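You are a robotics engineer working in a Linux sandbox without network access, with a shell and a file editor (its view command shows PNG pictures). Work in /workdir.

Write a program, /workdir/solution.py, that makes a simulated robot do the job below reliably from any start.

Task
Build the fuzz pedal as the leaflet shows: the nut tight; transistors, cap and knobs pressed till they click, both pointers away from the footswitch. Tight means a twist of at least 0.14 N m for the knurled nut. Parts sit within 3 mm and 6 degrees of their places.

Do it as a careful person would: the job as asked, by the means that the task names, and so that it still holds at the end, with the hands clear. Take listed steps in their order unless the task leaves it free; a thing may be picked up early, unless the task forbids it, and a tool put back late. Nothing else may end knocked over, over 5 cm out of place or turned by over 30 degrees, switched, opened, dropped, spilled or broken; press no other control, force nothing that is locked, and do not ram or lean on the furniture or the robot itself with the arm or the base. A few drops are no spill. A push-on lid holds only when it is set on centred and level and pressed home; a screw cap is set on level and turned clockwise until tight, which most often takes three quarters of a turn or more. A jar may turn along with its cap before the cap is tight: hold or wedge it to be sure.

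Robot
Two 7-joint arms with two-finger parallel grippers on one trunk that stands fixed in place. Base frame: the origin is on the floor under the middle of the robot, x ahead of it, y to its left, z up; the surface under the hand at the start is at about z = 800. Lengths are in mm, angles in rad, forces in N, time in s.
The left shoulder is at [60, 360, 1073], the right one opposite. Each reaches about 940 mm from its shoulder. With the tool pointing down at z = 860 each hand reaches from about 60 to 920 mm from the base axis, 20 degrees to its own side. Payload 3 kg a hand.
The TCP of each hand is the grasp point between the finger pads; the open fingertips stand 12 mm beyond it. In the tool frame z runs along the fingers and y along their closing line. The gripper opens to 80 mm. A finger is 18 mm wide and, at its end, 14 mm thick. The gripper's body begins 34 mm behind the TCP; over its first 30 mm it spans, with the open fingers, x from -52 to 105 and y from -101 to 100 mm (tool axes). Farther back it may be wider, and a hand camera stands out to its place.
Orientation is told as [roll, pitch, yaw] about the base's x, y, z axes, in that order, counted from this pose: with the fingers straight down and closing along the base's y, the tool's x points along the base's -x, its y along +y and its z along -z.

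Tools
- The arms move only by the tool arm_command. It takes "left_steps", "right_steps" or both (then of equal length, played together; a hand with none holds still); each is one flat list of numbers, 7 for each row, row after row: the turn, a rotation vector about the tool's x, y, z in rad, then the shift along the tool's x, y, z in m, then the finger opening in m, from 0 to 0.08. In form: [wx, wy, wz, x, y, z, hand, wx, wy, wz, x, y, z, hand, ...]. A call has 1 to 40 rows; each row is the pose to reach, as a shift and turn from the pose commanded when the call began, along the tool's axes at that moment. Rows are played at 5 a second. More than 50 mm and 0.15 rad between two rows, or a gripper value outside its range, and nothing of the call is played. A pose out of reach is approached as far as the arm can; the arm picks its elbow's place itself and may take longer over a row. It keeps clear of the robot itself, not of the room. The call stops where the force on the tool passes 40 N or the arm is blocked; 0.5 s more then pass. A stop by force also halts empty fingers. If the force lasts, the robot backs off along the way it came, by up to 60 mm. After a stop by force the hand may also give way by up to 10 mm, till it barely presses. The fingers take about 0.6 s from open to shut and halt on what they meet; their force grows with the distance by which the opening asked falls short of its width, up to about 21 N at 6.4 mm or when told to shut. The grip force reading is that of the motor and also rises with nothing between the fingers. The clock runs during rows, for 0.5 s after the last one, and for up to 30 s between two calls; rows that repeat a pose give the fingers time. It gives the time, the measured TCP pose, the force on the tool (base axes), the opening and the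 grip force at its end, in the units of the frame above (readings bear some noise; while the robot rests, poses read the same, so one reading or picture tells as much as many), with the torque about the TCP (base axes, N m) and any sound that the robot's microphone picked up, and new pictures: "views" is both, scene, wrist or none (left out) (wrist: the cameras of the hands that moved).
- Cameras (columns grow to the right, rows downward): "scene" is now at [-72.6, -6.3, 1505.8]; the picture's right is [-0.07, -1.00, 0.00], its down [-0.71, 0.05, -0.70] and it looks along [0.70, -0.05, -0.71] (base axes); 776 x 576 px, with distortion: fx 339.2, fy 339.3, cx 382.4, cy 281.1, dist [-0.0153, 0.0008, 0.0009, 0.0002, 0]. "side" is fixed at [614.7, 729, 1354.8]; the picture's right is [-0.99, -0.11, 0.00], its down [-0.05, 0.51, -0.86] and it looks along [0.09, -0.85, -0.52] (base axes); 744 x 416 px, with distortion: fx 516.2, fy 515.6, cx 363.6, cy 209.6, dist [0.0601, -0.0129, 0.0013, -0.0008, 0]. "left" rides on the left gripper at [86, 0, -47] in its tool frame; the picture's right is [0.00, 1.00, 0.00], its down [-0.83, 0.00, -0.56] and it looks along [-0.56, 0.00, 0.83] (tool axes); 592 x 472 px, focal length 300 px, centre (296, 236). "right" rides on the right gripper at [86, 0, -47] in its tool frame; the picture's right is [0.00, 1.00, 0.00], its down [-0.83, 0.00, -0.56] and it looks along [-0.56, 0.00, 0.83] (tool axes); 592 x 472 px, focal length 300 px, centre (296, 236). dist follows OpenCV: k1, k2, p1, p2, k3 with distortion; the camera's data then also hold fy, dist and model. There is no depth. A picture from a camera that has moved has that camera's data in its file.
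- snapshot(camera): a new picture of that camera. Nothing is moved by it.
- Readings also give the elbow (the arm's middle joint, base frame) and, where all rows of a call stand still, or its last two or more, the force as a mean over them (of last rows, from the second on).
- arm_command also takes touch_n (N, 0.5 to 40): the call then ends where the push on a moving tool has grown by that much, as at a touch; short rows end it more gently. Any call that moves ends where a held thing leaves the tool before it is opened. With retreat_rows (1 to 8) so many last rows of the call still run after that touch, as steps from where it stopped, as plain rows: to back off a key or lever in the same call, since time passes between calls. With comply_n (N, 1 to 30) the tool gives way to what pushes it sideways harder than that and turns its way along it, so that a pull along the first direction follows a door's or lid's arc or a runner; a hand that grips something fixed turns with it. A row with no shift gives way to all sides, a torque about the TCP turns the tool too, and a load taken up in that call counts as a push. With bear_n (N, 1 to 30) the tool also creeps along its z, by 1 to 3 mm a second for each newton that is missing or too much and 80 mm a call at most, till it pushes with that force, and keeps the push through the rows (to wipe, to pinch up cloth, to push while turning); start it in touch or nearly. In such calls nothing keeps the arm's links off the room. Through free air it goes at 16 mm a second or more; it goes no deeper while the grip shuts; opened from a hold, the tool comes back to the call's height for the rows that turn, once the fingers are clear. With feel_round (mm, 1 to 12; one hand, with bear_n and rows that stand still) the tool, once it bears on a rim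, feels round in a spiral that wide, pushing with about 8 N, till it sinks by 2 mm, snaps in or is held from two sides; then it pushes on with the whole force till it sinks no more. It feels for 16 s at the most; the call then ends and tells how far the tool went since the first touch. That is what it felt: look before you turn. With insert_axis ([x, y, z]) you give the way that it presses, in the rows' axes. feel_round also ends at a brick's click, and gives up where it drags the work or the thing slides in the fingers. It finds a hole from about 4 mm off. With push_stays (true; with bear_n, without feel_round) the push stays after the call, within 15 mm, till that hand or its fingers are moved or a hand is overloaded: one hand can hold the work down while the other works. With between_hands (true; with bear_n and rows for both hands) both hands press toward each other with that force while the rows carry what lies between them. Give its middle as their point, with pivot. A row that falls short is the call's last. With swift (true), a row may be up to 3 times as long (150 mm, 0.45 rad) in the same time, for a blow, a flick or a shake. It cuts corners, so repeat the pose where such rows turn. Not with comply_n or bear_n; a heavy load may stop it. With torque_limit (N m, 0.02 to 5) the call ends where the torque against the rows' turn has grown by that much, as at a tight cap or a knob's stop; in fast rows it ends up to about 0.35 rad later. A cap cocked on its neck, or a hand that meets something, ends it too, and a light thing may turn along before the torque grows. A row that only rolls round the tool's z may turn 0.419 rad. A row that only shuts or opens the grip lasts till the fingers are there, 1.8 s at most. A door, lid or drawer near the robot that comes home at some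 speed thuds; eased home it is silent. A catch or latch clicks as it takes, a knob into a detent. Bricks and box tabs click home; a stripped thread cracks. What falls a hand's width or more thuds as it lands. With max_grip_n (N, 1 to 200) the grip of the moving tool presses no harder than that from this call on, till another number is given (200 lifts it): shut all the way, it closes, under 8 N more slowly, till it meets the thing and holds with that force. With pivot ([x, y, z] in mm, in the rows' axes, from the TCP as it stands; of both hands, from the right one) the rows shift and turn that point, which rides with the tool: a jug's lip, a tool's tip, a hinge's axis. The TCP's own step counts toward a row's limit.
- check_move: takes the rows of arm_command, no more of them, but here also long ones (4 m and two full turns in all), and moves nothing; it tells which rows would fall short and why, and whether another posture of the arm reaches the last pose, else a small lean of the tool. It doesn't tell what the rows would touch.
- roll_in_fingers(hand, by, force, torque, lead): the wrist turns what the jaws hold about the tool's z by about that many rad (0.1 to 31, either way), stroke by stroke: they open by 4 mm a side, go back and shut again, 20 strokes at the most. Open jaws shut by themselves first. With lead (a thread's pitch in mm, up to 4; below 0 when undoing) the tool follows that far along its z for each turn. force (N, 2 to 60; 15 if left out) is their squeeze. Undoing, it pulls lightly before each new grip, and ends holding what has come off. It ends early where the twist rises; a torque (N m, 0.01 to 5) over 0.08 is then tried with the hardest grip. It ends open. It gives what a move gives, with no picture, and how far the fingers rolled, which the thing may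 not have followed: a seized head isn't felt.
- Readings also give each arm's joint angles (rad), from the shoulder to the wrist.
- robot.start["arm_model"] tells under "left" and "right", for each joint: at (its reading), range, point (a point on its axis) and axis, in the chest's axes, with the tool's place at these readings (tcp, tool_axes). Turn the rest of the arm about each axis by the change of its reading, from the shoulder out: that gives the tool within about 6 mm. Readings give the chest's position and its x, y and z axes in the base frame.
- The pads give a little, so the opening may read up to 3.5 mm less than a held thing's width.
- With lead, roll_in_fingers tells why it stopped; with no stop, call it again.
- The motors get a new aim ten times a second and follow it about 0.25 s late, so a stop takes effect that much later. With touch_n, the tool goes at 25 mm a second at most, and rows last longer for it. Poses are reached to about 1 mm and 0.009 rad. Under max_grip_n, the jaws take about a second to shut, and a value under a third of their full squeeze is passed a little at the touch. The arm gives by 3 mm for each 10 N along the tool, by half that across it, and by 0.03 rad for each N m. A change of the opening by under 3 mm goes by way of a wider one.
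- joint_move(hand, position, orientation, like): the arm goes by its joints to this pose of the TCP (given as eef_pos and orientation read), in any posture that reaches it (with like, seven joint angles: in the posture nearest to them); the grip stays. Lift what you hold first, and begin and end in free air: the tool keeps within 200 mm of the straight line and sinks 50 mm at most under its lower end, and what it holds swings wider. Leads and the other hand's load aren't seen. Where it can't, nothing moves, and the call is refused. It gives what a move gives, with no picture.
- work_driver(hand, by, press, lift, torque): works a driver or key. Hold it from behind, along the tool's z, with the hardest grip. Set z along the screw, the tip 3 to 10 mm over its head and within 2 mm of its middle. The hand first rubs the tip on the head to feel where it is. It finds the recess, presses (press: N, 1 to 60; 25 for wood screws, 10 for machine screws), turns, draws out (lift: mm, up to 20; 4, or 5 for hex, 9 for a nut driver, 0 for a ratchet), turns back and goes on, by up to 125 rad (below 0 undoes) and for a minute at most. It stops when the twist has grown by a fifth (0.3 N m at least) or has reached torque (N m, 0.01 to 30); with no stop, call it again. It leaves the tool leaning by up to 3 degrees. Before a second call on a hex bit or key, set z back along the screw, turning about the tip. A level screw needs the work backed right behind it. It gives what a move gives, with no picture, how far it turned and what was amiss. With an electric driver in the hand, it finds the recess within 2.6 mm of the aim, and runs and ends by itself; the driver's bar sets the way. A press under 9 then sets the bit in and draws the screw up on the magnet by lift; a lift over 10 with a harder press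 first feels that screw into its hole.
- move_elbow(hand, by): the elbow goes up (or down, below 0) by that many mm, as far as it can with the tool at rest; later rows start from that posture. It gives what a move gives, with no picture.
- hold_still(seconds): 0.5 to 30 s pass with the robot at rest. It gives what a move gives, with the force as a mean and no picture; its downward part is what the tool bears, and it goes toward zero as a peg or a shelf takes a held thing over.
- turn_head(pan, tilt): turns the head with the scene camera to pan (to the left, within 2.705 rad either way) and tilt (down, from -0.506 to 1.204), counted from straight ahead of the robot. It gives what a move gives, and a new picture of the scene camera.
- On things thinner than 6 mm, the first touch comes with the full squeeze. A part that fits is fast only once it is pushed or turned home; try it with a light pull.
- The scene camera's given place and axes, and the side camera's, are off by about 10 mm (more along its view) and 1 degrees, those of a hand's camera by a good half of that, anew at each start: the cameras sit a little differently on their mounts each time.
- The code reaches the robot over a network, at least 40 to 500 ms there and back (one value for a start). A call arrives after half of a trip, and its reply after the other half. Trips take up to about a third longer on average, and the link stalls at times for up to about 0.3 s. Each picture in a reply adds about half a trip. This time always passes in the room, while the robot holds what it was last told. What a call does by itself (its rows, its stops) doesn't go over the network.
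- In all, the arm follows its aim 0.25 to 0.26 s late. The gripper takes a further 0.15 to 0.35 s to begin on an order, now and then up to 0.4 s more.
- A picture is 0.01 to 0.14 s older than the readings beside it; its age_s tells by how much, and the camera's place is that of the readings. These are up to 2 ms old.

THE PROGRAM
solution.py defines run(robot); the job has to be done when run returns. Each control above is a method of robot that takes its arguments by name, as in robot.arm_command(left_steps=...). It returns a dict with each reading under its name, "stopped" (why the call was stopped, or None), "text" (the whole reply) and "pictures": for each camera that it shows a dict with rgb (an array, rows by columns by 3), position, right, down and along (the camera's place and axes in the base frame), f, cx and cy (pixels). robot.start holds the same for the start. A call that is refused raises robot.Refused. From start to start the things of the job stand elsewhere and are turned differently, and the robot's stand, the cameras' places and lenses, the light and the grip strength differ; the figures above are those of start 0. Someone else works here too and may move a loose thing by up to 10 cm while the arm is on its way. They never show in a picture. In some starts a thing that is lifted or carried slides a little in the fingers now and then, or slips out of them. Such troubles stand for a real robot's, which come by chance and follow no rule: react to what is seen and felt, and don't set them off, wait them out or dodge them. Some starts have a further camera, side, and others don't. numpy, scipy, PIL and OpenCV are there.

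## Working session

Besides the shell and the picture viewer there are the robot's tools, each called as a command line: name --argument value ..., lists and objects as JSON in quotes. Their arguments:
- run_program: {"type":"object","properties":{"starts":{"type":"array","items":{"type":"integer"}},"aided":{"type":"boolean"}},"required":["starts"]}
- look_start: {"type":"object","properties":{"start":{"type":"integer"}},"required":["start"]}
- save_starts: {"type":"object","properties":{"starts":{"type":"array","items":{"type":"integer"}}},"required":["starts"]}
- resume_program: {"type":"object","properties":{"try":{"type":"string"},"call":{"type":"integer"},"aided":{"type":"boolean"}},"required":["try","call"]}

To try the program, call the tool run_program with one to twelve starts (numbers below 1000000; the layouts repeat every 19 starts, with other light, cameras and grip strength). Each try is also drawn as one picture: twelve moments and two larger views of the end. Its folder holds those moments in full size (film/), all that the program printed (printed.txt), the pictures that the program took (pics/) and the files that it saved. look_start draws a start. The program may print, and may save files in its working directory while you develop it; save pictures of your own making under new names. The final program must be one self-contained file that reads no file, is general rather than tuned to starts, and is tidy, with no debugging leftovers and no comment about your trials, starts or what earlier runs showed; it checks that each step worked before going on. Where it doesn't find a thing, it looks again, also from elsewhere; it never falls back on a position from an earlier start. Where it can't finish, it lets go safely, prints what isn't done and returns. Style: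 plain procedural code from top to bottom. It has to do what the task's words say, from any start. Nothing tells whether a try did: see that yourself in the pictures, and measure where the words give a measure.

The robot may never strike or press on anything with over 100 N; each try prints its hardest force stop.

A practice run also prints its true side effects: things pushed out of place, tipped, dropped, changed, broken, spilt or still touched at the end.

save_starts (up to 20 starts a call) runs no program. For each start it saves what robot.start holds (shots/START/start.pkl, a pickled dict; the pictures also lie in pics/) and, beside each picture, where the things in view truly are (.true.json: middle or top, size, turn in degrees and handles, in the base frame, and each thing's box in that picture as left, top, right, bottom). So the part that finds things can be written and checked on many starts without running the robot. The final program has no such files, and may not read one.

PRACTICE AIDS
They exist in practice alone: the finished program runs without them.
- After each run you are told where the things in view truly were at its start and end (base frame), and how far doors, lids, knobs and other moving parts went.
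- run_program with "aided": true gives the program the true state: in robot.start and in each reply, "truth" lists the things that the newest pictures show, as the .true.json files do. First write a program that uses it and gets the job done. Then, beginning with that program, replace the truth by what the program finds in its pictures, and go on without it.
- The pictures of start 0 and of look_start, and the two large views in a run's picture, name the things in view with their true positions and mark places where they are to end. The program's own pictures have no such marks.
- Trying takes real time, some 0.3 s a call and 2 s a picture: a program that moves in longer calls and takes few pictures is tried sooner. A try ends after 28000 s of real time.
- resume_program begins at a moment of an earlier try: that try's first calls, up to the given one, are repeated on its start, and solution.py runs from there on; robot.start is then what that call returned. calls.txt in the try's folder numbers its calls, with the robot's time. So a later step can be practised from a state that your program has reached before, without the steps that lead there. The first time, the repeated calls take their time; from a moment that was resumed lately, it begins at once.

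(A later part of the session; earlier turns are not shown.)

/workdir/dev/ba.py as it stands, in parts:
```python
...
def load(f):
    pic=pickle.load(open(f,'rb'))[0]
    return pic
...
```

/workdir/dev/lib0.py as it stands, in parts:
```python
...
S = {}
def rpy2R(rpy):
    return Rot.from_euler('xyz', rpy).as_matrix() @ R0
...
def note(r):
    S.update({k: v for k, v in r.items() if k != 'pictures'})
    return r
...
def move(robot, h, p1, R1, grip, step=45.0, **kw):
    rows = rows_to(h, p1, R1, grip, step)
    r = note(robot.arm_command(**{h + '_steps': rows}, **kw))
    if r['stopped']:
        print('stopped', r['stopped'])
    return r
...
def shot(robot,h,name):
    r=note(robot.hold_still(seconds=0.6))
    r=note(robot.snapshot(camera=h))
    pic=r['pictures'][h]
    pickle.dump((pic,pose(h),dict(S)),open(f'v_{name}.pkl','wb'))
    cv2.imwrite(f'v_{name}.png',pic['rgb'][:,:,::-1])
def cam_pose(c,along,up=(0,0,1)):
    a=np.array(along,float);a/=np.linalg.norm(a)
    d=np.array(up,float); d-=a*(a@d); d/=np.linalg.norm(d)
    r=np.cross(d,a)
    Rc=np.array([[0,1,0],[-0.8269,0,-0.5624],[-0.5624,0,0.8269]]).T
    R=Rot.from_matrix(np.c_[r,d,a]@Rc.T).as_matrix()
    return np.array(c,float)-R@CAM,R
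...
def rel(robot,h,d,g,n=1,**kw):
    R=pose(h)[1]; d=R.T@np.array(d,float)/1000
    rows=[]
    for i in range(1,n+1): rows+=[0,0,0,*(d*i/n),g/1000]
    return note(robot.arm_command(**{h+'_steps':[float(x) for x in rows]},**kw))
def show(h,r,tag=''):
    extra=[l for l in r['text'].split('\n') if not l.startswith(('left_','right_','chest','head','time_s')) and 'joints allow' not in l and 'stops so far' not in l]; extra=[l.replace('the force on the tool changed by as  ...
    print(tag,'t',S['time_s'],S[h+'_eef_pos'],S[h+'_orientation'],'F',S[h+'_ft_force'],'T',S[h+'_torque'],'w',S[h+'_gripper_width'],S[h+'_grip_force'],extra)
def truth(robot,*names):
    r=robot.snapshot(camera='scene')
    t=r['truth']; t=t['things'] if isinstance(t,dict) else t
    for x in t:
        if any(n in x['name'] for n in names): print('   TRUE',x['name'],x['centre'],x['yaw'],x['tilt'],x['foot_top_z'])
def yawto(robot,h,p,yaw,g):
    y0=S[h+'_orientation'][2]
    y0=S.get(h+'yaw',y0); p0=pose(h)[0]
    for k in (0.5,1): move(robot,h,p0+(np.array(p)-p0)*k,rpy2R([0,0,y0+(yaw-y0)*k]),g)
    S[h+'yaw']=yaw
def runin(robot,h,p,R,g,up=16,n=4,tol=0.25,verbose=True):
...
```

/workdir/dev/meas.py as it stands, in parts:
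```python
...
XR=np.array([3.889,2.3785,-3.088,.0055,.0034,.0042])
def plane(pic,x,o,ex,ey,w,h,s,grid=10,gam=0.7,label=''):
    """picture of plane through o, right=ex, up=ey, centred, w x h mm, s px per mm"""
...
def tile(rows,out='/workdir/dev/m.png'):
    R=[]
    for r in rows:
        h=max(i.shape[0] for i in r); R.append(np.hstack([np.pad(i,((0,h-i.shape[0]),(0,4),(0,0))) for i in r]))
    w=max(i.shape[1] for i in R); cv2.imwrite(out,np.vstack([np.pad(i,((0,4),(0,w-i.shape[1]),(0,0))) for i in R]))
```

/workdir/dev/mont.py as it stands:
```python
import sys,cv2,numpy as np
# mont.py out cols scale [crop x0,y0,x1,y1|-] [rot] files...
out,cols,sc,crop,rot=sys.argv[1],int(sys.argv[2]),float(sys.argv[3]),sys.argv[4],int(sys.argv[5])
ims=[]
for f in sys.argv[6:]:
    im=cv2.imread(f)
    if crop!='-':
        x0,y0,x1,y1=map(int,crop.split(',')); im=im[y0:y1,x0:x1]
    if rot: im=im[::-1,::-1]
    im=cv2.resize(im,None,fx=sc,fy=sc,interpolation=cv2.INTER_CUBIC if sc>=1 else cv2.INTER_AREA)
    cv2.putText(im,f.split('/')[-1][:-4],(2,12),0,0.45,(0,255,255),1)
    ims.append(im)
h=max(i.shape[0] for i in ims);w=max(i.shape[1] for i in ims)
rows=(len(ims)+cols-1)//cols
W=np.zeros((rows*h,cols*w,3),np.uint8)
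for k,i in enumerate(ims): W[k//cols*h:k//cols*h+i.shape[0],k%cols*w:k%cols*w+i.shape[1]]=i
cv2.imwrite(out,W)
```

View /workdir/dev/m.png

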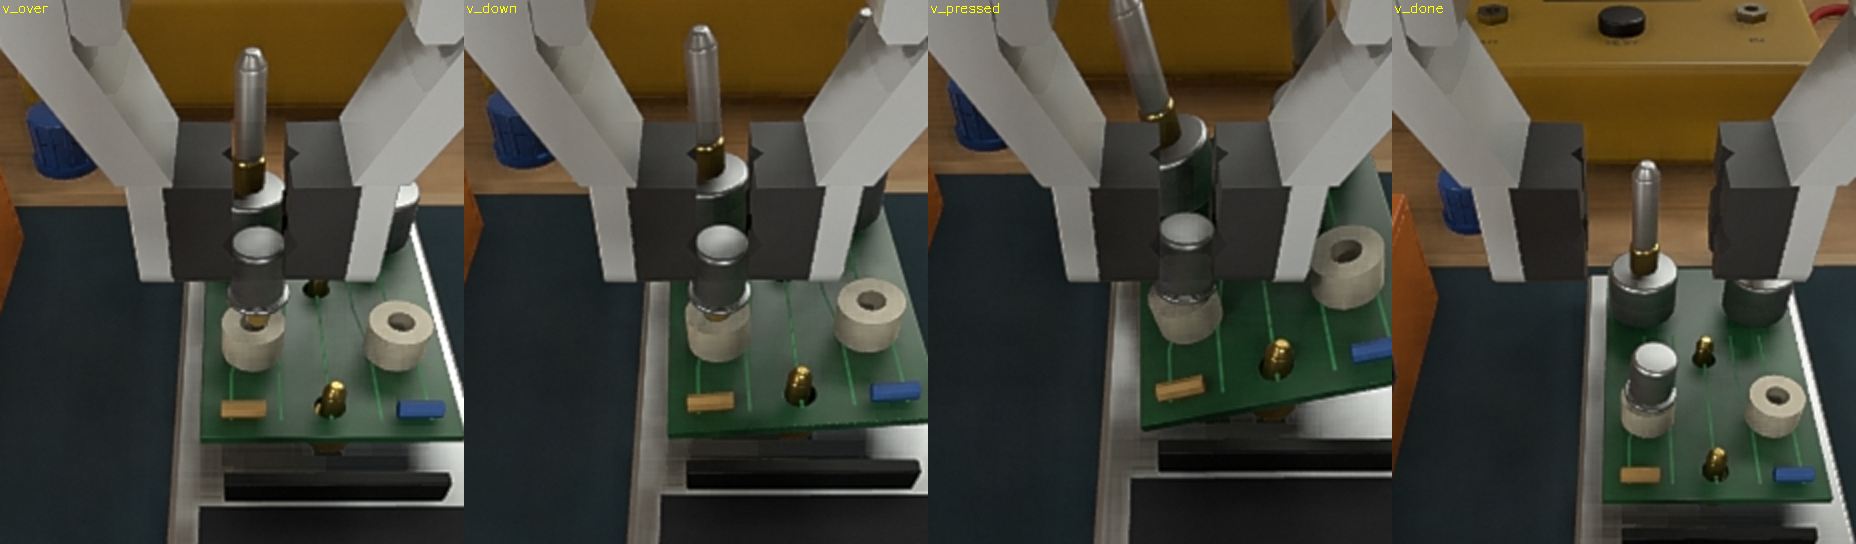

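```bash
cd /workdir
cat dev/lib0.py - > solution.py <<'E'

def run(robot):
    note(robot.start)
    h='right'
    R=rpy2R([0,0,0]); S['rightyaw']=np.pi
    rel(robot,h,[0,0,80],30,n=2)
    yawto(robot,h,[509,32,930],0,30)
    # side views of the small parts
    def side(t,az,el,d,name):
        a=np.array([np.cos(az)*np.cos(el),np.sin(az)*np.cos(el),-np.sin(el)])
        p,Rr=cam_pose(np.array(t)-d*a,a)
        move(robot,h,p+[0,0,30],Rr,80); r=move(robot,h,p,Rr,80,touch_n=5); shot(robot,h,name); print(name,p.round(0),S['right_eef_pos']); rel(robot,h,[0,0,40],80)
    move(robot,h,[430,32,930],R,80)
    side([509,32,808],0,0.35,125,'s_tr'); side([491,107,806],0,0.35,125,'s_cap')
    move(robot,h,[480,32,930],R,30)
    runin(robot,h,[508.7,32,835],R,24)
    r=rel(robot,h,[0,0,-9.5],24,n=2,touch_n=4); show(h,r,'at')
    r=rel(robot,h,[0,0,0],0,max_grip_n=6); show(h,r,'grip')
    r=rel(robot,h,[0,0,90],0,n=3,max_grip_n=200); show(h,r,'lift'); truth(robot,'trans')
    move(robot,h,[631.7,14,909],R,0)
    runin(robot,h,[631.7,14,862],R,0); shot(robot,h,'over')
    for k in range(9):
        r=rel(robot,h,[0,0,-1],0,touch_n=2); show(h,r,'down')
        if r['stopped']: break
    shot(robot,h,'down');truth(robot,'trans','circuit board')
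    r=rel(robot,h,[0,0,0],20); show(h,r,'open')
    r=rel(robot,h,[0,0,40],20,n=2); shot(robot,h,'done');truth(robot,'trans','circuit board')
E
```

```text
(no output)
```

resume_program --try "006_start0" --call 46 --aided true

```text
start 0: the program ran to its end; ended at 96 s after 47 calls; force stops 0; side effects: none; picture: runs/010_start0/film.png
truly, at the start (base frame, mm): fuzz circuit board middle [659.0, -100.0, 840.0], turned -90.0 degrees; nine volt battery middle [777.0, -156.0, 816.0], turned -79.0 degrees; pedal cover middle [615.0, 105.0, 829.0], turned -90.0 degrees; germanium transistor middle [556.0, -246.0, 820.0], turned 81.0 degrees; germanium transistor middle [509.0, 32.0, 808.0], turned 86.0 degrees; knurled nut middle [730.0, 124.0, 805.0], turned 60.0 degrees; footswitch cap middle [491.0, 107.0, 806.0], turned 45.0 degrees; pointer knob middle [729.0, 248.0, 808.0], turned -48.0 degrees; pointer knob middle [753.0, 76.0, 808.0], turned -98.0 degrees; jack plug middle [768.0, -260.0, 807.0], turned -90.0 degrees; jack plug middle [768.0, -300.0, 807.0], turned -90.0 degrees; fuzz pedal leaflet middle [615.0, -485.0, 933.0], turned -90.0 degrees; jack plug middle [776.0, -133.0, 807.0], turned -74.0 degrees; jack plug middle [765.0, -95.0, 807.0], turned -74.0 degrees; cell tester middle [800.0, -420.0, 814.0], turned -90.0 degrees; pedal base middle [615.0, 0.0, 846.0], turned -90.0 degrees
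truly, at the end (base frame, mm): fuzz circuit board middle [647.0, 0.0, 846.0], turned -89.0 degrees; nine volt battery middle [777.0, -156.0, 816.0], turned -79.0 degrees; pedal cover middle [615.0, 105.0, 829.0], turned -90.0 degrees; germanium transistor middle [556.0, -246.0, 820.0], turned 81.0 degrees; germanium transistor middle [632.0, 13.0, 841.0], turned 83.0 degrees; knurled nut middle [730.0, 124.0, 805.0], turned 60.0 degrees; footswitch cap middle [491.0, 107.0, 806.0], turned 45.0 degrees; pointer knob middle [729.0, 248.0, 808.0], turned -48.0 degrees; pointer knob middle [753.0, 76.0, 808.0], turned -98.0 degrees; pedal base middle [615.0, 0.0, 846.0], turned -90.0 degrees; pedal work board middle [615.0, 0.0, 810.0], turned -90.0 degrees; cable tester test button middle [812.0, 20.0, 842.0], slid to -0.0 (shut 0.0, open 3.0); jack plug middle [765.0, -95.0, 807.0], turned -74.0 degrees; cable tester in socket middle [822.0, -30.0, 841.0], turned to 0.0 degrees (shut 0.0, open 30.0); cable tester out socket middle [822.0, 70.0, 841.0], turned to 0.0 degrees (shut 0.0, open 30.0); cable tester middle [830.0, 20.0, 820.0], turned -90.0 degrees
truly, parts that move: cable tester test button slides from 0 (shut) to 3 (open) mm: -0 at the start, -0 to -0 on the way, -0 at the end; cable tester in socket turns from 0 (shut) to 30 (open) degrees: 0 at the start, 0 to 0 on the way, 0 at the end; cable tester out socket turns from 0 (shut) to 30 (open) degrees: 0 at the start, 0 to 0 on the way, 0 at the end
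s_tr [489.  32. 863.] [488.7, 31.4, 862.4]
s_cap [471. 107. 861.] [470.4, 108.3, 861.4]
  runin 0 [-0.2  0.1 -0.3] [ 2. -1.  0.]
at t 69.3 [508.8, 32.3, 824.5] [0.002, -0.001, 0.0] F [0.2, -0.4, 0.0] T [0.02, 0.02, 0.0] w 23.4 0.2 []
grip t 71.3 [508.7, 31.9, 824.8] [0.002, -0.001, 0.0] F [0.4, -0.4, -0.1] T [-0.03, -0.05, 0.01] w 9.0 4.0 []
lift t 72.5 [509.0, 31.7, 913.6] [0.002, 0.0, 0.0] F [-0.2, 0.7, -1.0] T [-0.01, 0.02, 0.01] w 7.9 20.9 []
   TRUE germanium transistor [556.0, -246.0, 820.0] 81.0 0 [812.0, 829.0]
   TRUE germanium transistor [509.0, 31.0, 898.0] 86.0 0 [889.0, 906.0]
  runin 0 [-1.3  0.4  0.8] [ 2. -1.  0.]
  runin 1 [-0.2 -0.3  0.6] [-5.  5.  0.]
  runin 2 [-0.4  0.2 -0.1] [ 3. -5.  0.]
  runin 3 [ 0.6 -0.9 -0.5] [-5.  4.  0.]
down t 83.7 [631.9, 14.1, 861.3] [0.003, -0.005, -0.002] F [-0.5, 0.2, 0.3] T [0.03, -0.03, -0.02] w 7.9 20.7 []
down t 84.5 [631.9, 14.5, 860.4] [0.003, -0.005, 0.0] F [-0.7, -0.2, 0.8] T [0.02, 0.03, 0.01] w 7.9 21.4 []
down t 85.3 [632.0, 14.4, 859.7] [0.003, -0.005, 0.0] F [0.1, 0.0, 1.1] T [-0.02, 0.0, 0.03] w 7.9 21.2 []
down t 86.1 [631.8, 14.8, 859.0] [0.003, -0.005, 0.0] F [-0.2, -0.7, 1.6] T [-0.04, -0.01, 0.0] w 7.9 20.8 []
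down t 86.9 [632.0, 14.8, 858.4] [0.003, -0.005, 0.0] F [-1.0, -0.4, 2.1] T [-0.03, 0.02, -0.05] w 7.9 20.9 []
down t 87.7 [631.8, 15.0, 857.5] [0.003, -0.005, 0.0] F [0.0, -0.2, 2.7] T [0.01, 0.0, 0.02] w 8.2 21.1 []
down t 88.5 [631.8, 15.1, 857.0] [0.003, -0.005, 0.0] F [-0.3, 0.1, 3.5] T [0.0, 0.02, 0.04] w 8.2 21.1 []
down t 89.3 [631.9, 15.2, 855.9] [0.003, -0.005, 0.0] F [-0.6, 0.1, 4.7] T [0.01, 0.0, 0.02] w 8.2 21.0 []
down t 90.4 [631.8, 15.1, 855.6] [0.003, -0.005, 0.0] F [-0.6, 0.7, 1.3] T [0.0, 0.02, 0.05] w 8.2 20.9 ['stopped in row 1 (right hand): TOUCH']
   TRUE fuzz circuit board [646.0, 4.0, 848.0] -90.0 10 [822.0, 873.0]
   TRUE germanium transistor [556.0, -246.0, 820.0] 81.0 0 [812.0, 829.0]
   TRUE germanium transistor [632.0, 15.0, 840.0] 83.0 2 [831.0, 849.0]
open t 93.5 [631.5, 15.1, 855.8] [0.003, -0.005, 0.0] F [0.4, -0.2, -0.7] T [-0.03, 0.01, -0.03] w 20.3 0.0 []
   TRUE fuzz circuit board [647.0, 0.0, 846.0] -89.0 0 [826.0, 866.0]
   TRUE germanium transistor [556.0, -246.0, 820.0] 81.0 0 [812.0, 829.0]
   TRUE germanium transistor [632.0, 13.0, 841.0] 83.0 9 [831.0, 850.0]
```

```bash
cd /workdir; P=$(ls -d runs/* | tail -1); head -6 $P/printed.txt | cut -c1-200; python3 - $P/ <<'E'
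import sys; sys.path.insert(0,'dev')
from meas import *
P=sys.argv[1]
def V(n,o,w,h,s,ex=[0,-1,0]): return plane(load(P+f'v_{n}.pkl'),XR,o,ex,[0,0,1],w,h,s,grid=2 if s>15 else 5,label=n)
tile([[V('s_tr',[508.7,32,810],20,26,20),V('s_cap',[491,107,810],32,26,20),V('over',[631.7,14,840],30,36,14),V('done',[631.7,14,840],24,36,14)]])
E
```

```text
s_tr [489.  32. 863.] [488.7, 31.4, 862.4]
s_cap [471. 107. 861.] [470.4, 108.3, 861.4]
  runin 0 [-0.2  0.1 -0.3] [ 2. -1.  0.]
at t 69.3 [508.8, 32.3, 824.5] [0.002, -0.001, 0.0] F [0.2, -0.4, 0.0] T [0.02, 0.02, 0.0] w 23.4 0.2 []
grip t 71.3 [508.7, 31.9, 824.8] [0.002, -0.001, 0.0] F [0.4, -0.4, -0.1] T [-0.03, -0.05, 0.01] w 9.0 4.0 []
lift t 72.5 [509.0, 31.7, 913.6] [0.002, 0.0, 0.0] F [-0.2, 0.7, -1.0] T [-0.01, 0.02, 0.01] w 7.9 20.9 []
```

View /workdir/dev/m.png

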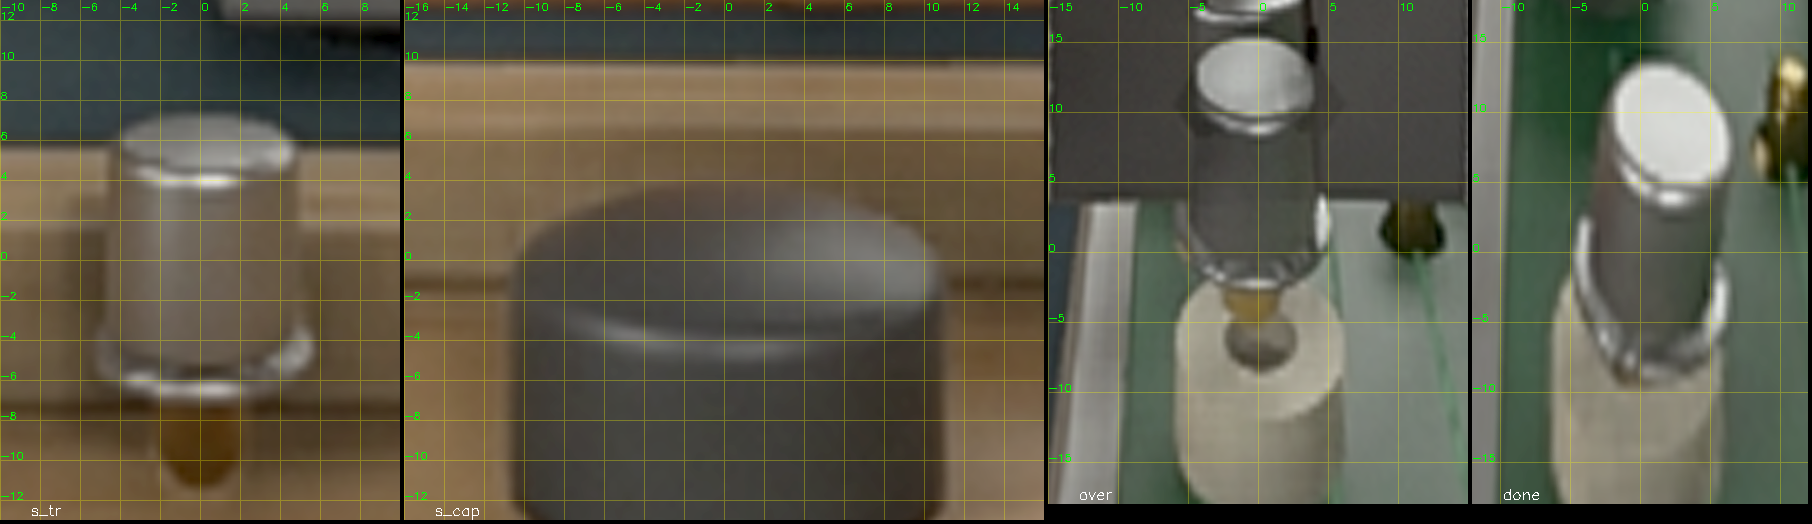

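```bash
cd /workdir
cat >> dev/lib0.py <<'E'
def T(robot,name,near=None):
    t=robot.snapshot(camera='scene')['truth']; t=t['things'] if isinstance(t,dict) else t
    c=[x for x in t if name in x['name']]
    if near is not None: c.sort(key=lambda x:np.linalg.norm(np.array(x['centre'][:2])-near))
    return c[0]
def path(robot,h,pts,g):
    for p,rpy in pts: move(robot,h,p,rpy2R(rpy),g)
E
cat dev/lib0.py - > solution.py <<'E'

def run(robot):
    note(robot.start)
    h='right'
    R=rpy2R([0,-0.35,-np.pi/2])
    move(robot,h,[600,-100,940],rpy2R([0,0,-0.7]),24)
    g=np.array([4,0,9.5])
    def tcp(p,R): return np.array(p)-R@g
    move(robot,h,tcp([556,-246,920],R),R,24)
    runin(robot,h,tcp([556,-246,823.5+20],R),R,24)
    r=rel(robot,h,[0,0,-20],24,n=2,touch_n=4); show(h,r,'at')
    r=rel(robot,h,[0,0,0],0,max_grip_n=6); show(h,r,'grip')
    r=rel(robot,h,[0,0,90],0,n=3,max_grip_n=200); show(h,r,'lift'); truth(robot,'trans')
    R=rpy2R([0,-0.35,0.0])
    move(robot,h,tcp([631.5,-14,920],R),R,0)
    runin(robot,h,tcp([631.5,-14,834+11.5+2],R),R,0); shot(robot,h,'over');truth(robot,'trans')
    r=rel(robot,h,[0,0,-5],0,n=3,touch_n=2); show(h,r,'down')
    shot(robot,h,'down');truth(robot,'trans','circuit board')
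    r=rel(robot,h,[0,0,0],18); show(h,r,'open')
    r=rel(robot,h,[0,0,30],18,n=2); truth(robot,'trans','circuit board')
    R=rpy2R([0,0,0])
    runin(robot,h,[631.5,0,868],R,14); shot(robot,h,'both')
    r=rel(robot,h,[0,0,-10],14,n=3,touch_n=3); show(h,r,'touch')
    for f in (10,20,30):
        r=rel(robot,h,[0,0,0],14,n=8,bear_n=f); show(h,r,f'bear{f}');truth(robot,'trans','circuit board')
    r=rel(robot,h,[0,0,40],40,n=2); shot(robot,h,'done');truth(robot,'trans','circuit board')
E
```

```text
(no output)
```

resume_program --try "010_start0" --call 93 --aided true

```text
start 0: the program ran to its end; ended at 151 s after 48 calls; force stops 0; side effects: none; picture: runs/011_start0/film.png
truly, at the start (base frame, mm): fuzz circuit board middle [659.0, -100.0, 840.0], turned -90.0 degrees; nine volt battery middle [777.0, -156.0, 816.0], turned -79.0 degrees; pedal cover middle [615.0, 105.0, 829.0], turned -90.0 degrees; germanium transistor middle [556.0, -246.0, 820.0], turned 81.0 degrees; germanium transistor middle [509.0, 32.0, 808.0], turned 86.0 degrees; knurled nut middle [730.0, 124.0, 805.0], turned 60.0 degrees; footswitch cap middle [491.0, 107.0, 806.0], turned 45.0 degrees; pointer knob middle [729.0, 248.0, 808.0], turned -48.0 degrees; pointer knob middle [753.0, 76.0, 808.0], turned -98.0 degrees; jack plug middle [768.0, -260.0, 807.0], turned -90.0 degrees; jack plug middle [768.0, -300.0, 807.0], turned -90.0 degrees; fuzz pedal leaflet middle [615.0, -485.0, 933.0], turned -90.0 degrees; jack plug middle [776.0, -133.0, 807.0], turned -74.0 degrees; jack plug middle [765.0, -95.0, 807.0], turned -74.0 degrees; cell tester middle [800.0, -420.0, 814.0], turned -90.0 degrees; pedal base middle [615.0, 0.0, 846.0],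 turned -90.0 degrees
truly, at the end (base frame, mm): fuzz circuit board middle [648.0, 0.0, 846.0], turned -90.0 degrees; nine volt battery middle [777.0, -156.0, 816.0], turned -79.0 degrees; pedal cover middle [615.0, 105.0, 829.0], turned -90.0 degrees; germanium transistor middle [594.0, -163.0, 818.0], turned 159.0 degrees; germanium transistor middle [633.0, 14.0, 838.0], turned 84.0 degrees; knurled nut middle [730.0, 124.0, 805.0], turned 60.0 degrees; footswitch cap middle [491.0, 107.0, 806.0], turned 45.0 degrees; pointer knob middle [729.0, 248.0, 808.0], turned -48.0 degrees; pointer knob middle [753.0, 76.0, 808.0], turned -98.0 degrees; pedal base middle [615.0, 0.0, 846.0], turned -90.0 degrees; pedal work board middle [615.0, 0.0, 810.0], turned -90.0 degrees; cable tester test button middle [812.0, 20.0, 842.0], slid to -0.0 (shut 0.0, open 3.0); jack plug middle [765.0, -95.0, 807.0], turned -74.0 degrees; cable tester in socket middle [822.0, -30.0, 841.0], turned to 0.0 degrees (shut 0.0, open 30.0); cable tester out socket middle [822.0, 70.0, 841.0], turned to 0.0 degrees (shut 0.0, open 30.0); cable tester middle [830.0, 20.0, 820.0], turned -90.0 degrees
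truly, parts that move: cable tester test button slides from 0 (shut) to 3 (open) mm: -0 at the start, -0 to -0 on the way, -0 at the end; cable tester in socket turns from 0 (shut) to 30 (open) degrees: 0 at the start, 0 to 0 on the way, 0 at the end; cable tester out socket turns from 0 (shut) to 30 (open) degrees: 0 at the start, 0 to 0 on the way, 0 at the end
  runin 0 [1.1 0.5 0.8] [ 8. -1. -4.]
  runin 1 [-0.4  0.7 -1.3] [-2.  1.  4.]
  runin 2 [-0.1 -0.4  0.1] [-2.  1. -4.]
  runin 3 [-0.2 -0.4  1.7] [-0. -2. -3.]
   TRUE germanium transistor [594.0, -163.0, 818.0] 159.0 95 [809.0, 826.0]
   TRUE germanium transistor [632.0, 13.0, 841.0] 83.0 11 [831.0, 851.0]
down t 126.0 [633.2, -13.8, 851.4] [0.0, -0.353, 0.005] F [-0.5, 0.7, -0.5] T [-0.03, 0.01, -0.02] w 0.1 16.5 []
   TRUE fuzz circuit board [647.0, 0.0, 846.0] -90.0 0 [826.0, 866.0]
   TRUE germanium transistor [594.0, -163.0, 818.0] 159.0 95 [809.0, 826.0]
   TRUE germanium transistor [632.0, 13.0, 841.0] 83.0 11 [831.0, 851.0]
open t 128.8 [633.3, -13.9, 851.5] [0.0, -0.353, 0.007] F [0.2, -1.1, -0.2] T [0.0, -0.02, 0.0] w 17.9 0.0 []
   TRUE fuzz circuit board [647.0, 0.0, 846.0] -90.0 0 [826.0, 866.0]
   TRUE germanium transistor [594.0, -163.0, 818.0] 159.0 95 [809.0, 826.0]
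   TRUE germanium transistor [632.0, 14.0, 841.0] 82.0 4 [832.0, 850.0]
  runin 0 [ 0.6 -0.9  0. ] [-2.  0.  0.]
  runin 1 [-0.5  1.  -0.8] [-2.  0.  0.]
  runin 2 [0.1 0.2 1. ] [ 7. -2.  0.]
  runin 3 [ 0.3 -0.3 -0.5] [-2.  0.  0.]
touch t 141.0 [631.6, 0.5, 861.5] [-0.002, 0.0, 0.0] F [-0.8, 0.0, 0.7] T [0.0, 0.0, 0.01] w 14.0 0.1 ['stopped in row 3 (right hand): TOUCH']
bear10 t 143.2 [630.9, 1.1, 857.7] [0.004, -0.002, 0.002] F [-2.3, -0.1, 9.1] T [0.12, 0.03, 0.0] w 14.0 0.0 ['heard: snap']
   TRUE fuzz circuit board [646.0, 4.0, 848.0] -91.0 11 [822.0, 874.0]
   TRUE germanium transistor [594.0, -163.0, 817.0] 159.0 95 [809.0, 826.0]
   TRUE germanium transistor [632.0, 15.0, 837.0] 82.0 3 [828.0, 846.0]
bear20 t 145.6 [631.0, 3.2, 856.3] [0.012, -0.005, 0.003] F [-5.6, 1.7, 19.8] T [0.22, 0.08, 0.09] w 14.3 0.5 []
   TRUE fuzz circuit board [646.0, 5.0, 848.0] -91.0 14 [821.0, 876.0]
   TRUE germanium transistor [594.0, -163.0, 817.0] 159.0 95 [809.0, 826.0]
   TRUE germanium transistor [632.0, 16.0, 836.0] 83.0 12 [826.0, 845.0]
bear30 t 147.9 [631.7, 4.2, 856.0] [0.02, -0.01, 0.005] F [-8.3, 0.7, 31.4] T [0.33, 0.08, 0.12] w 14.3 0.8 []
   TRUE fuzz circuit board [647.0, 6.0, 849.0] -91.0 17 [820.0, 878.0]
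   TRUE germanium transistor [594.0, -163.0, 817.0] 159.0 95 [809.0, 826.0]
   TRUE germanium transistor [633.0, 17.0, 835.0] 83.0 16 [825.0, 845.0]
   TRUE fuzz circuit board [648.0, 0.0, 846.0] -90.0 0 [826.0, 866.0]
   TRUE germanium transistor [594.0, -163.0, 818.0] 159.0 95 [809.0, 826.0]
   TRUE germanium transistor [633.0, 14.0, 838.0] 84.0 1 [829.0, 846.0]
```

```bash
cd /workdir; P=$(ls -d runs/* | tail -1); head -10 $P/printed.txt | cut -c1-200; cat $P/calls.txt | sed -n '90,112p' | tr '\n' ';'; python3 dev/mont.py dev/m.png 3 0.8 - 0 $P/film/0[1-6]*.png
```

```text
  runin 0 [ 0.7  0.2 -0.5] [-4. -2.  2.]
  runin 1 [-1.4 -0.2 -0.7] [4. 0. 2.]
  runin 2 [ 0.4 -0.2  0.5] [-6. -0.  2.]
  runin 3 [-0.4  0.4  0.4] [ 3. -2. -7.]
at t 109.3 [556.2, -246.1, 839.6] [-0.008, -0.347, -1.566] F [-0.5, -1.0, 0.5] T [0.03, -0.04, 0.0] w 24.5 0.1 ['stopped in row 2 (right hand): TOUCH']
grip t 111.3 [556.3, -246.1, 839.5] [-0.008, -0.347, -1.566] F [-0.1, -0.4, 0.7] T [0.02, 0.02, 0.01] w 0.1 16.5 []
lift t 112.5 [556.0, -245.8, 929.3] [-0.005, -0.349, -1.564] F [-1.2, -0.4, 0.2] T [-0.03, 0.0, 0.04] w 0.1 16.2 []
   TRUE germanium transistor [594.0, -163.0, 818.0] 159.0 95 [809.0, 826.0]
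   TRUE germanium transistor [632.0, 13.0, 841.0] 83.0 11 [831.0, 851.0]
  runin 0 [1.1 0.5 0.8] [ 8. -1. -4.]
90 94.7 s arm_command;91 95.9 s hold_still;92 96.0 s snapshot;93 96.2 s snapshot;94 97.9 s arm_command;95 100.2 s arm_command;96 101.2 s arm_command;97 102.2 s arm_command;98 103.6 s arm_command;99 105.0 s arm_command;100 106.4 s arm_command;101 107.8 s arm_command;102 109.3 s arm_command;103 111.3 s arm_command;104 112.5 s arm_command;105 112.6 s snapshot;106 115.7 s arm_command;107 116.7 s arm_command;108 117.7 s arm_command;109 119.1 s arm_command;110 120.5 s arm_command;111 121.9 s arm_command;112 123.3 s arm_command;
```

View /workdir/dev/m.png

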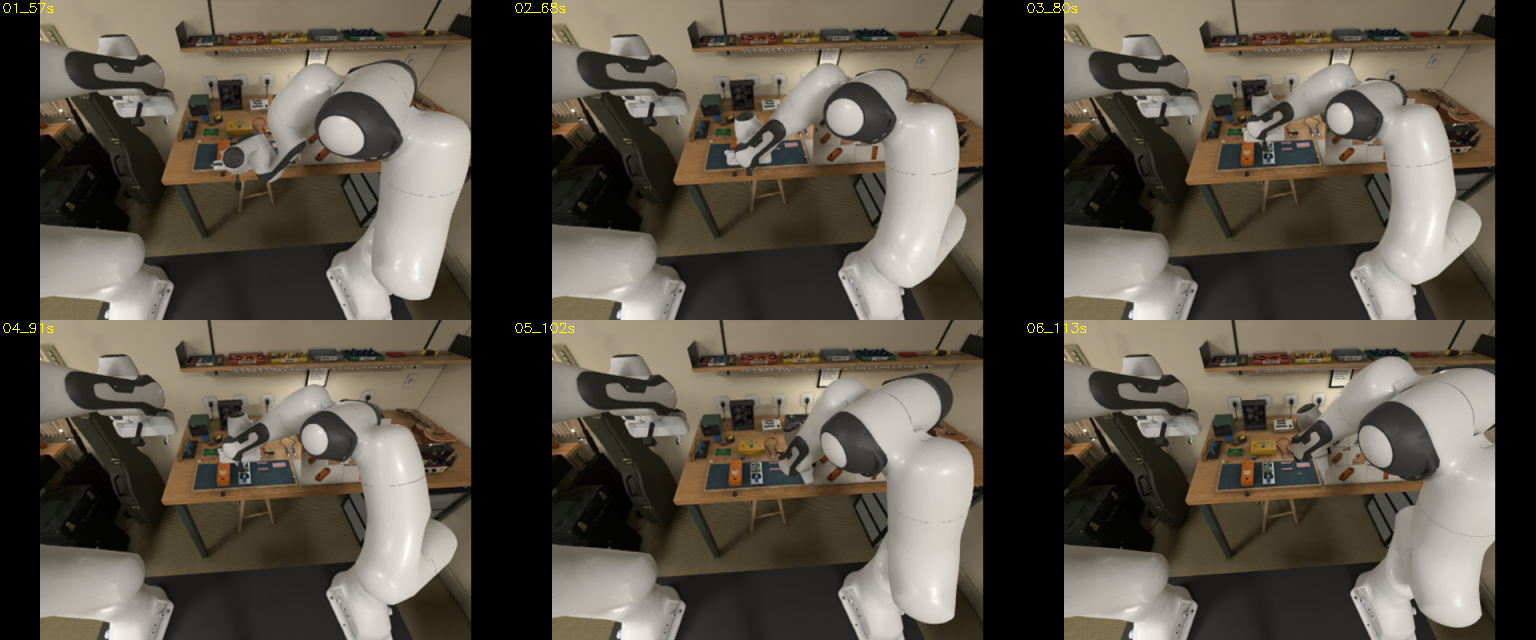

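```bash
cd /workdir; cat dev/lib0.py - > solution.py <<'E'

def run(robot):
    note(robot.start)
    h='right'
    def tt(n):
        shot(robot,h,n)
        t=robot.snapshot(camera='side')['truth']; t=t['things'] if isinstance(t,dict) else t
        print(n,[(x['centre'],x['tilt']) for x in t if 'trans' in x['name'] or 'leaflet' in x['name']])
    R=rpy2R([0,-0.35,-np.pi/2]); tt('a')
    move(robot,h,[600,-100,940],rpy2R([0,0,-0.7]),24); tt('b')
    g=np.array([4,0,9.5])
    def tcp(p,R): return np.array(p)-R@g
    move(robot,h,tcp([556,-246,920],R),R,24); tt('c')
    move(robot,h,tcp([556,-246,850],R),R,24); tt('d')
    for k in range(6):
        r=rel(robot,h,[0,0,-4.4],24,touch_n=4); show(h,r,'at'); print(S['right_elbow'],S['right_joint angles'])
        if r['stopped']: break
    tt('e')
    cv2.imwrite('side.png',robot.snapshot(camera='side')['pictures']['side']['rgb'][:,:,::-1])
E
```

```text
(no output)
```

resume_program --try "010_start0" --call 93 --aided true

```text
start 0: the program ran to its end; ended at 114 s after 24 calls; force stops 0; side effects: fuzz leaflet is still touched; picture: runs/012_start0/film.png
truly, at the start (base frame, mm): fuzz circuit board middle [659.0, -100.0, 840.0], turned -90.0 degrees; nine volt battery middle [777.0, -156.0, 816.0], turned -79.0 degrees; pedal cover middle [615.0, 105.0, 829.0], turned -90.0 degrees; germanium transistor middle [556.0, -246.0, 820.0], turned 81.0 degrees; germanium transistor middle [509.0, 32.0, 808.0], turned 86.0 degrees; knurled nut middle [730.0, 124.0, 805.0], turned 60.0 degrees; footswitch cap middle [491.0, 107.0, 806.0], turned 45.0 degrees; pointer knob middle [729.0, 248.0, 808.0], turned -48.0 degrees; pointer knob middle [753.0, 76.0, 808.0], turned -98.0 degrees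; jack plug middle [768.0, -260.0, 807.0], turned -90.0 degrees; jack plug middle [768.0, -300.0, 807.0], turned -90.0 degrees; fuzz pedal leaflet middle [615.0, -485.0, 933.0], turned -90.0 degrees; jack plug middle [776.0, -133.0, 807.0], turned -74.0 degrees; jack plug middle [765.0, -95.0, 807.0], turned -74.0 degrees; cell tester middle [800.0, -420.0, 814.0], turned -90.0 degrees; pedal base middle [615.0, 0.0, 846.0], turned -90.0 degrees
truly, at the end (base frame, mm): fuzz circuit board middle [647.0, 0.0, 846.0], turned -90.0 degrees; nine volt battery middle [777.0, -156.0, 816.0], turned -79.0 degrees; pedal cover middle [615.0, 105.0, 829.0], turned -90.0 degrees; germanium transistor middle [594.0, -163.0, 818.0], turned 159.0 degrees; germanium transistor middle [632.0, 13.0, 841.0], turned 83.0 degrees; knurled nut middle [730.0, 124.0, 805.0], turned 60.0 degrees; footswitch cap middle [491.0, 107.0, 806.0], turned 45.0 degrees; pointer knob middle [729.0, 248.0, 808.0], turned -48.0 degrees; pointer knob middle [753.0, 76.0, 808.0], turned -98.0 degrees; jack plug middle [768.0, -260.0, 807.0], turned -90.0 degrees; jack plug middle [768.0, -300.0, 807.0], turned -90.0 degrees; fuzz pedal leaflet middle [615.0, -485.0, 933.0], turned -90.0 degrees; pedal base middle [615.0, 0.0, 846.0], turned -90.0 degrees; pedal work board middle [615.0, 0.0, 810.0], turned -90.0 degrees; jack plug middle [776.0, -133.0, 807.0], turned -74.0 degrees; jack plug middle [765.0, -95.0, 807.0], turned -74.0 degrees
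truly, parts that move: cable tester test button slides from 0 (shut) to 3 (open) mm: -0 at the start, -0 to -0 on the way, -0 at the end; cable tester in socket turns from 0 (shut) to 30 (open) degrees: 0 at the start, 0 to 0 on the way, 0 at the end; cable tester out socket turns from 0 (shut) to 30 (open) degrees: 0 at the start, 0 to 0 on the way, 0 at the end
a [([556.0, -246.0, 820.0], 0), ([632.0, 13.0, 841.0], 11)]
b [([556.0, -246.0, 820.0], 0), ([632.0, 13.0, 841.0], 11)]
c [([556.0, -246.0, 820.0], 0), ([632.0, 13.0, 841.0], 11), ([615.0, -485.0, 933.0], 0)]
d [([556.0, -246.0, 820.0], 0), ([632.0, 13.0, 841.0], 11), ([615.0, -485.0, 933.0], 0)]
at t 108.2 [555.8, -247.0, 855.7] [0.005, -0.353, -1.576] F [-0.8, 0.3, 0.4] T [-0.01, 0.0, 0.04] w 24.2 0.0 []
[196.7, -229.9, 1341.0] [1.059, 0.407, -0.747, 2.297, -0.099, 0.658, 1.997]
at t 109.0 [555.8, -246.7, 851.0] [0.005, -0.353, -1.576] F [-0.3, 0.4, 0.4] T [0.01, 0.0, 0.02] w 24.2 0.1 []
[198.7, -222.0, 1336.1] [1.079, 0.429, -0.761, 2.297, -0.07, 0.648, 1.979]
at t 109.8 [555.7, -246.5, 846.7] [0.005, -0.353, -1.576] F [0.2, 0.5, -0.7] T [-0.04, -0.02, 0.02] w 24.2 0.0 []
[198.1, -213.0, 1330.7] [1.101, 0.452, -0.782, 2.297, -0.031, 0.637, 1.955]
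at t 110.6 [555.9, -246.7, 841.8] [0.005, -0.353, -1.574] F [0.1, 0.4, 0.9] T [0.04, 0.01, -0.01] w 24.2 0.1 []
[199.2, -209.5, 1328.0] [1.117, 0.475, -0.792, 2.295, 0.0, 0.627, 1.936]
at t 111.8 [556.1, -246.6, 838.6] [0.005, -0.354, -1.576] F [0.2, 0.0, -0.4] T [0.03, 0.02, -0.02] w 24.2 0.1 ['stopped in row 1 (right hand): TOUCH']
[199.5, -203.9, 1322.5] [1.136, 0.494, -0.81, 2.295, 0.035, 0.62, 1.913]
e [([594.0, -163.0, 818.0], 95), ([632.0, 13.0, 841.0], 11), ([615.0, -485.0, 933.0], 0)]
```

```bash
cd /workdir; P=$(ls -d runs/* | tail -1); head -5 $P/printed.txt | cut -c1-200;  python3 dev/mont.py dev/m1.png 3 0.7 - 1 $P/v_{c,d,e}.png; python3 dev/mont.py dev/m2.png 1 2.5 250,50,560,260 0 $P/side.png; python3 dev/mont.py dev/m.png 1 1 - 0 dev/m1.png dev/m2.png
```

```text
a [([556.0, -246.0, 820.0], 0), ([632.0, 13.0, 841.0], 11)]
b [([556.0, -246.0, 820.0], 0), ([632.0, 13.0, 841.0], 11)]
c [([556.0, -246.0, 820.0], 0), ([632.0, 13.0, 841.0], 11), ([615.0, -485.0, 933.0], 0)]
d [([556.0, -246.0, 820.0], 0), ([632.0, 13.0, 841.0], 11), ([615.0, -485.0, 933.0], 0)]
at t 108.2 [555.8, -247.0, 855.7] [0.005, -0.353, -1.576] F [-0.8, 0.3, 0.4] T [-0.01, 0.0, 0.04] w 24.2 0.0 []
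```

View /workdir/dev/m.png

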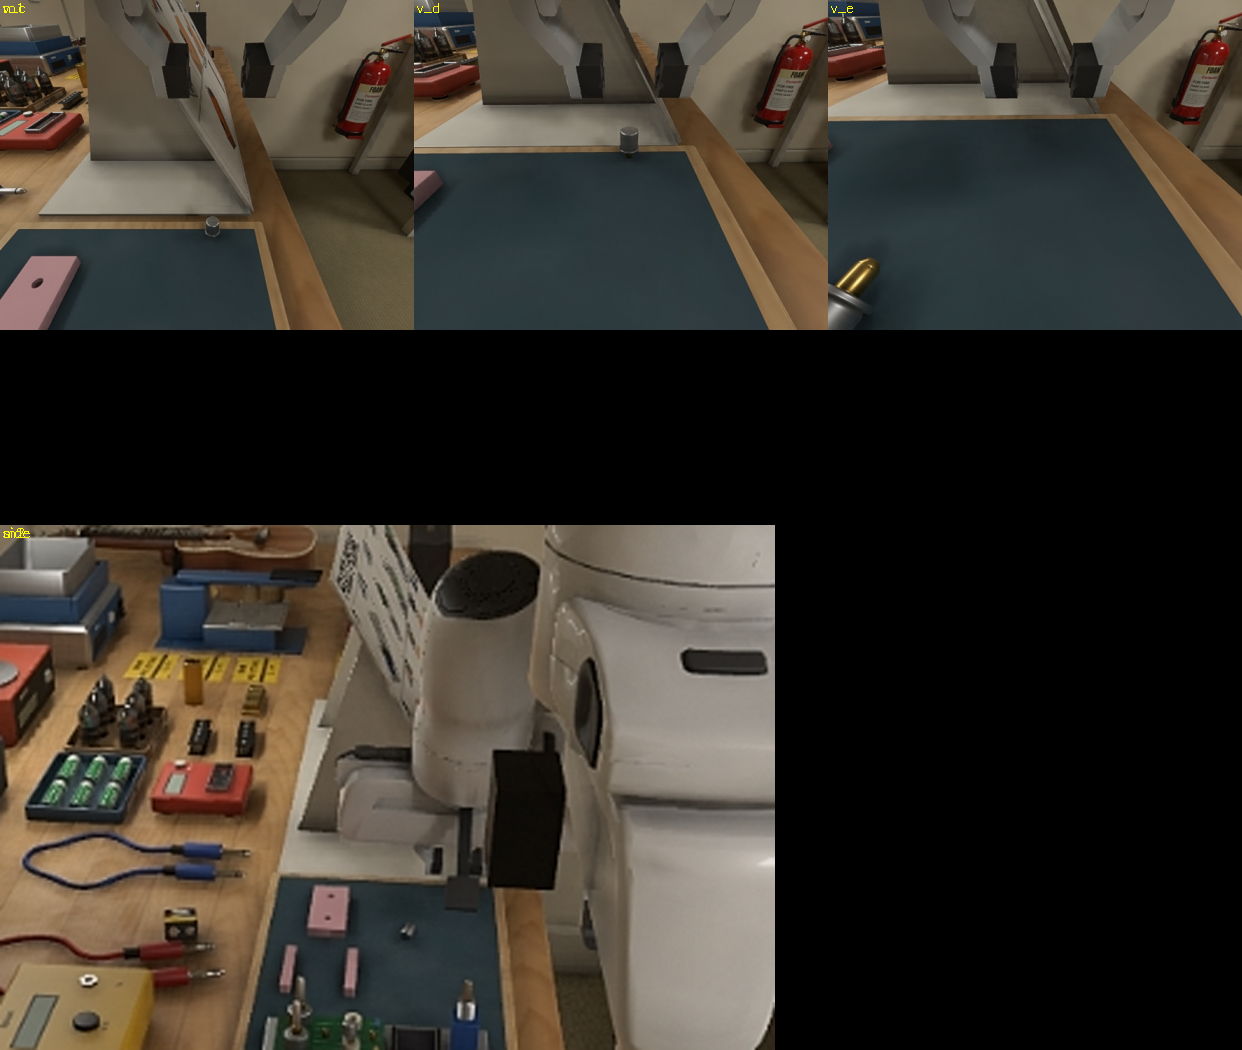

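```bash
cd /workdir
cat dev/lib0.py - > solution.py <<'E'

def run(robot):
    note(robot.start)
    h='right'
    rel(robot,h,[0,0,40],40)
    # battery by its sides
    Rb=Rot.from_euler('z',11,degrees=True).as_matrix()@Rot.from_euler('x',19,degrees=True).as_matrix()
    G=rpy2R([0,0,np.pi/2]); R=Rb@G
    path(robot,h,[([720,-156,930],[0,0,0.8])],40)
    c=np.array([777,-156,816.])
    move(robot,h,c+[0,0,80],R,40); runin(robot,h,c+Rb@[0,-4,7]+[0,0,25],R,40,n=1); shot(robot,h,'bpre')
    r=rel(robot,h,[0,0,-25],40,n=3,touch_n=4); show(h,r,'at')
    r=rel(robot,h,[0,0,0],0); show(h,r,'grip')
    r=rel(robot,h,[0,0,90],0,n=3); truth(robot,'batt')
    move(robot,h,[580,-100,910],G,0);move(robot,h,[580,-100,840],G,0); truth(robot,'batt')
    r=rel(robot,h,[0,0,-20],0,n=4,touch_n=3); show(h,r,'set')
    rel(robot,h,[0,0,0],45); rel(robot,h,[0,0,90],75,n=2)
    b=T(robot,'batt'); print(b)
    c=np.array(b['centre']); a=np.radians(b['yaw']+90)+np.pi
    path(robot,h,[(c+[0,0,90],[0,0,a]),(c+[0,0,40],[0,0,a])],66); shot(robot,h,'b2')
    runin(robot,h,c+[0,0,30],rpy2R([0,0,a]),66,n=1)
    r=rel(robot,h,[0,0,-21],66,n=3,touch_n=4); show(h,r,'at')
    r=rel(robot,h,[0,0,0],0); show(h,r,'grip')
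    r=rel(robot,h,[0,0,90],0,n=3); truth(robot,'batt'); shot(robot,h,'b3')
    R=rpy2R([0,0,np.pi])
    move(robot,h,[587,0,920],R,0)
    runin(robot,h,[587,0,858],R,0,n=2)
    r=rel(robot,h,[0,0,-24],0,n=6,touch_n=3); show(h,r,'set'); truth(robot,'batt')
    r=rel(robot,h,[0,0,0],0,n=6,bear_n=10); show(h,r,'bear')
    rel(robot,h,[0,0,0],62); rel(robot,h,[0,0,70],62,n=2); truth(robot,'batt'); shot(robot,h,'b4')
    # cover
    path(robot,h,[([615,105,930],[0,0,np.pi])],80)
    runin(robot,h,[615,105,860],R,80,n=1)
    r=rel(robot,h,[0,0,-18],80,n=3,touch_n=4); show(h,r,'at')
    r=rel(robot,h,[0,0,0],0); show(h,r,'grip')
    r=rel(robot,h,[0,0,80],0,n=3); truth(robot,'cover'); shot(robot,h,'c1')
    move(robot,h,[615,0,925],R,0)
    runin(robot,h,[615,0,915],R,0,n=2); shot(robot,h,'c2')
    for k in range(9):
        r=rel(robot,h,[0,0,-8],0,n=2,touch_n=3); show(h,r,'down')
        if r['stopped']: break
    truth(robot,'cover','base'); shot(robot,h,'c3')
    r=rel(robot,h,[0,0,0],0,n=6,bear_n=10); show(h,r,'bear')
    rel(robot,h,[0,0,0],80); rel(robot,h,[0,0,70],80,n=2); truth(robot,'cover','base'); shot(robot,h,'c4')
E
```

```text
(no output)
```

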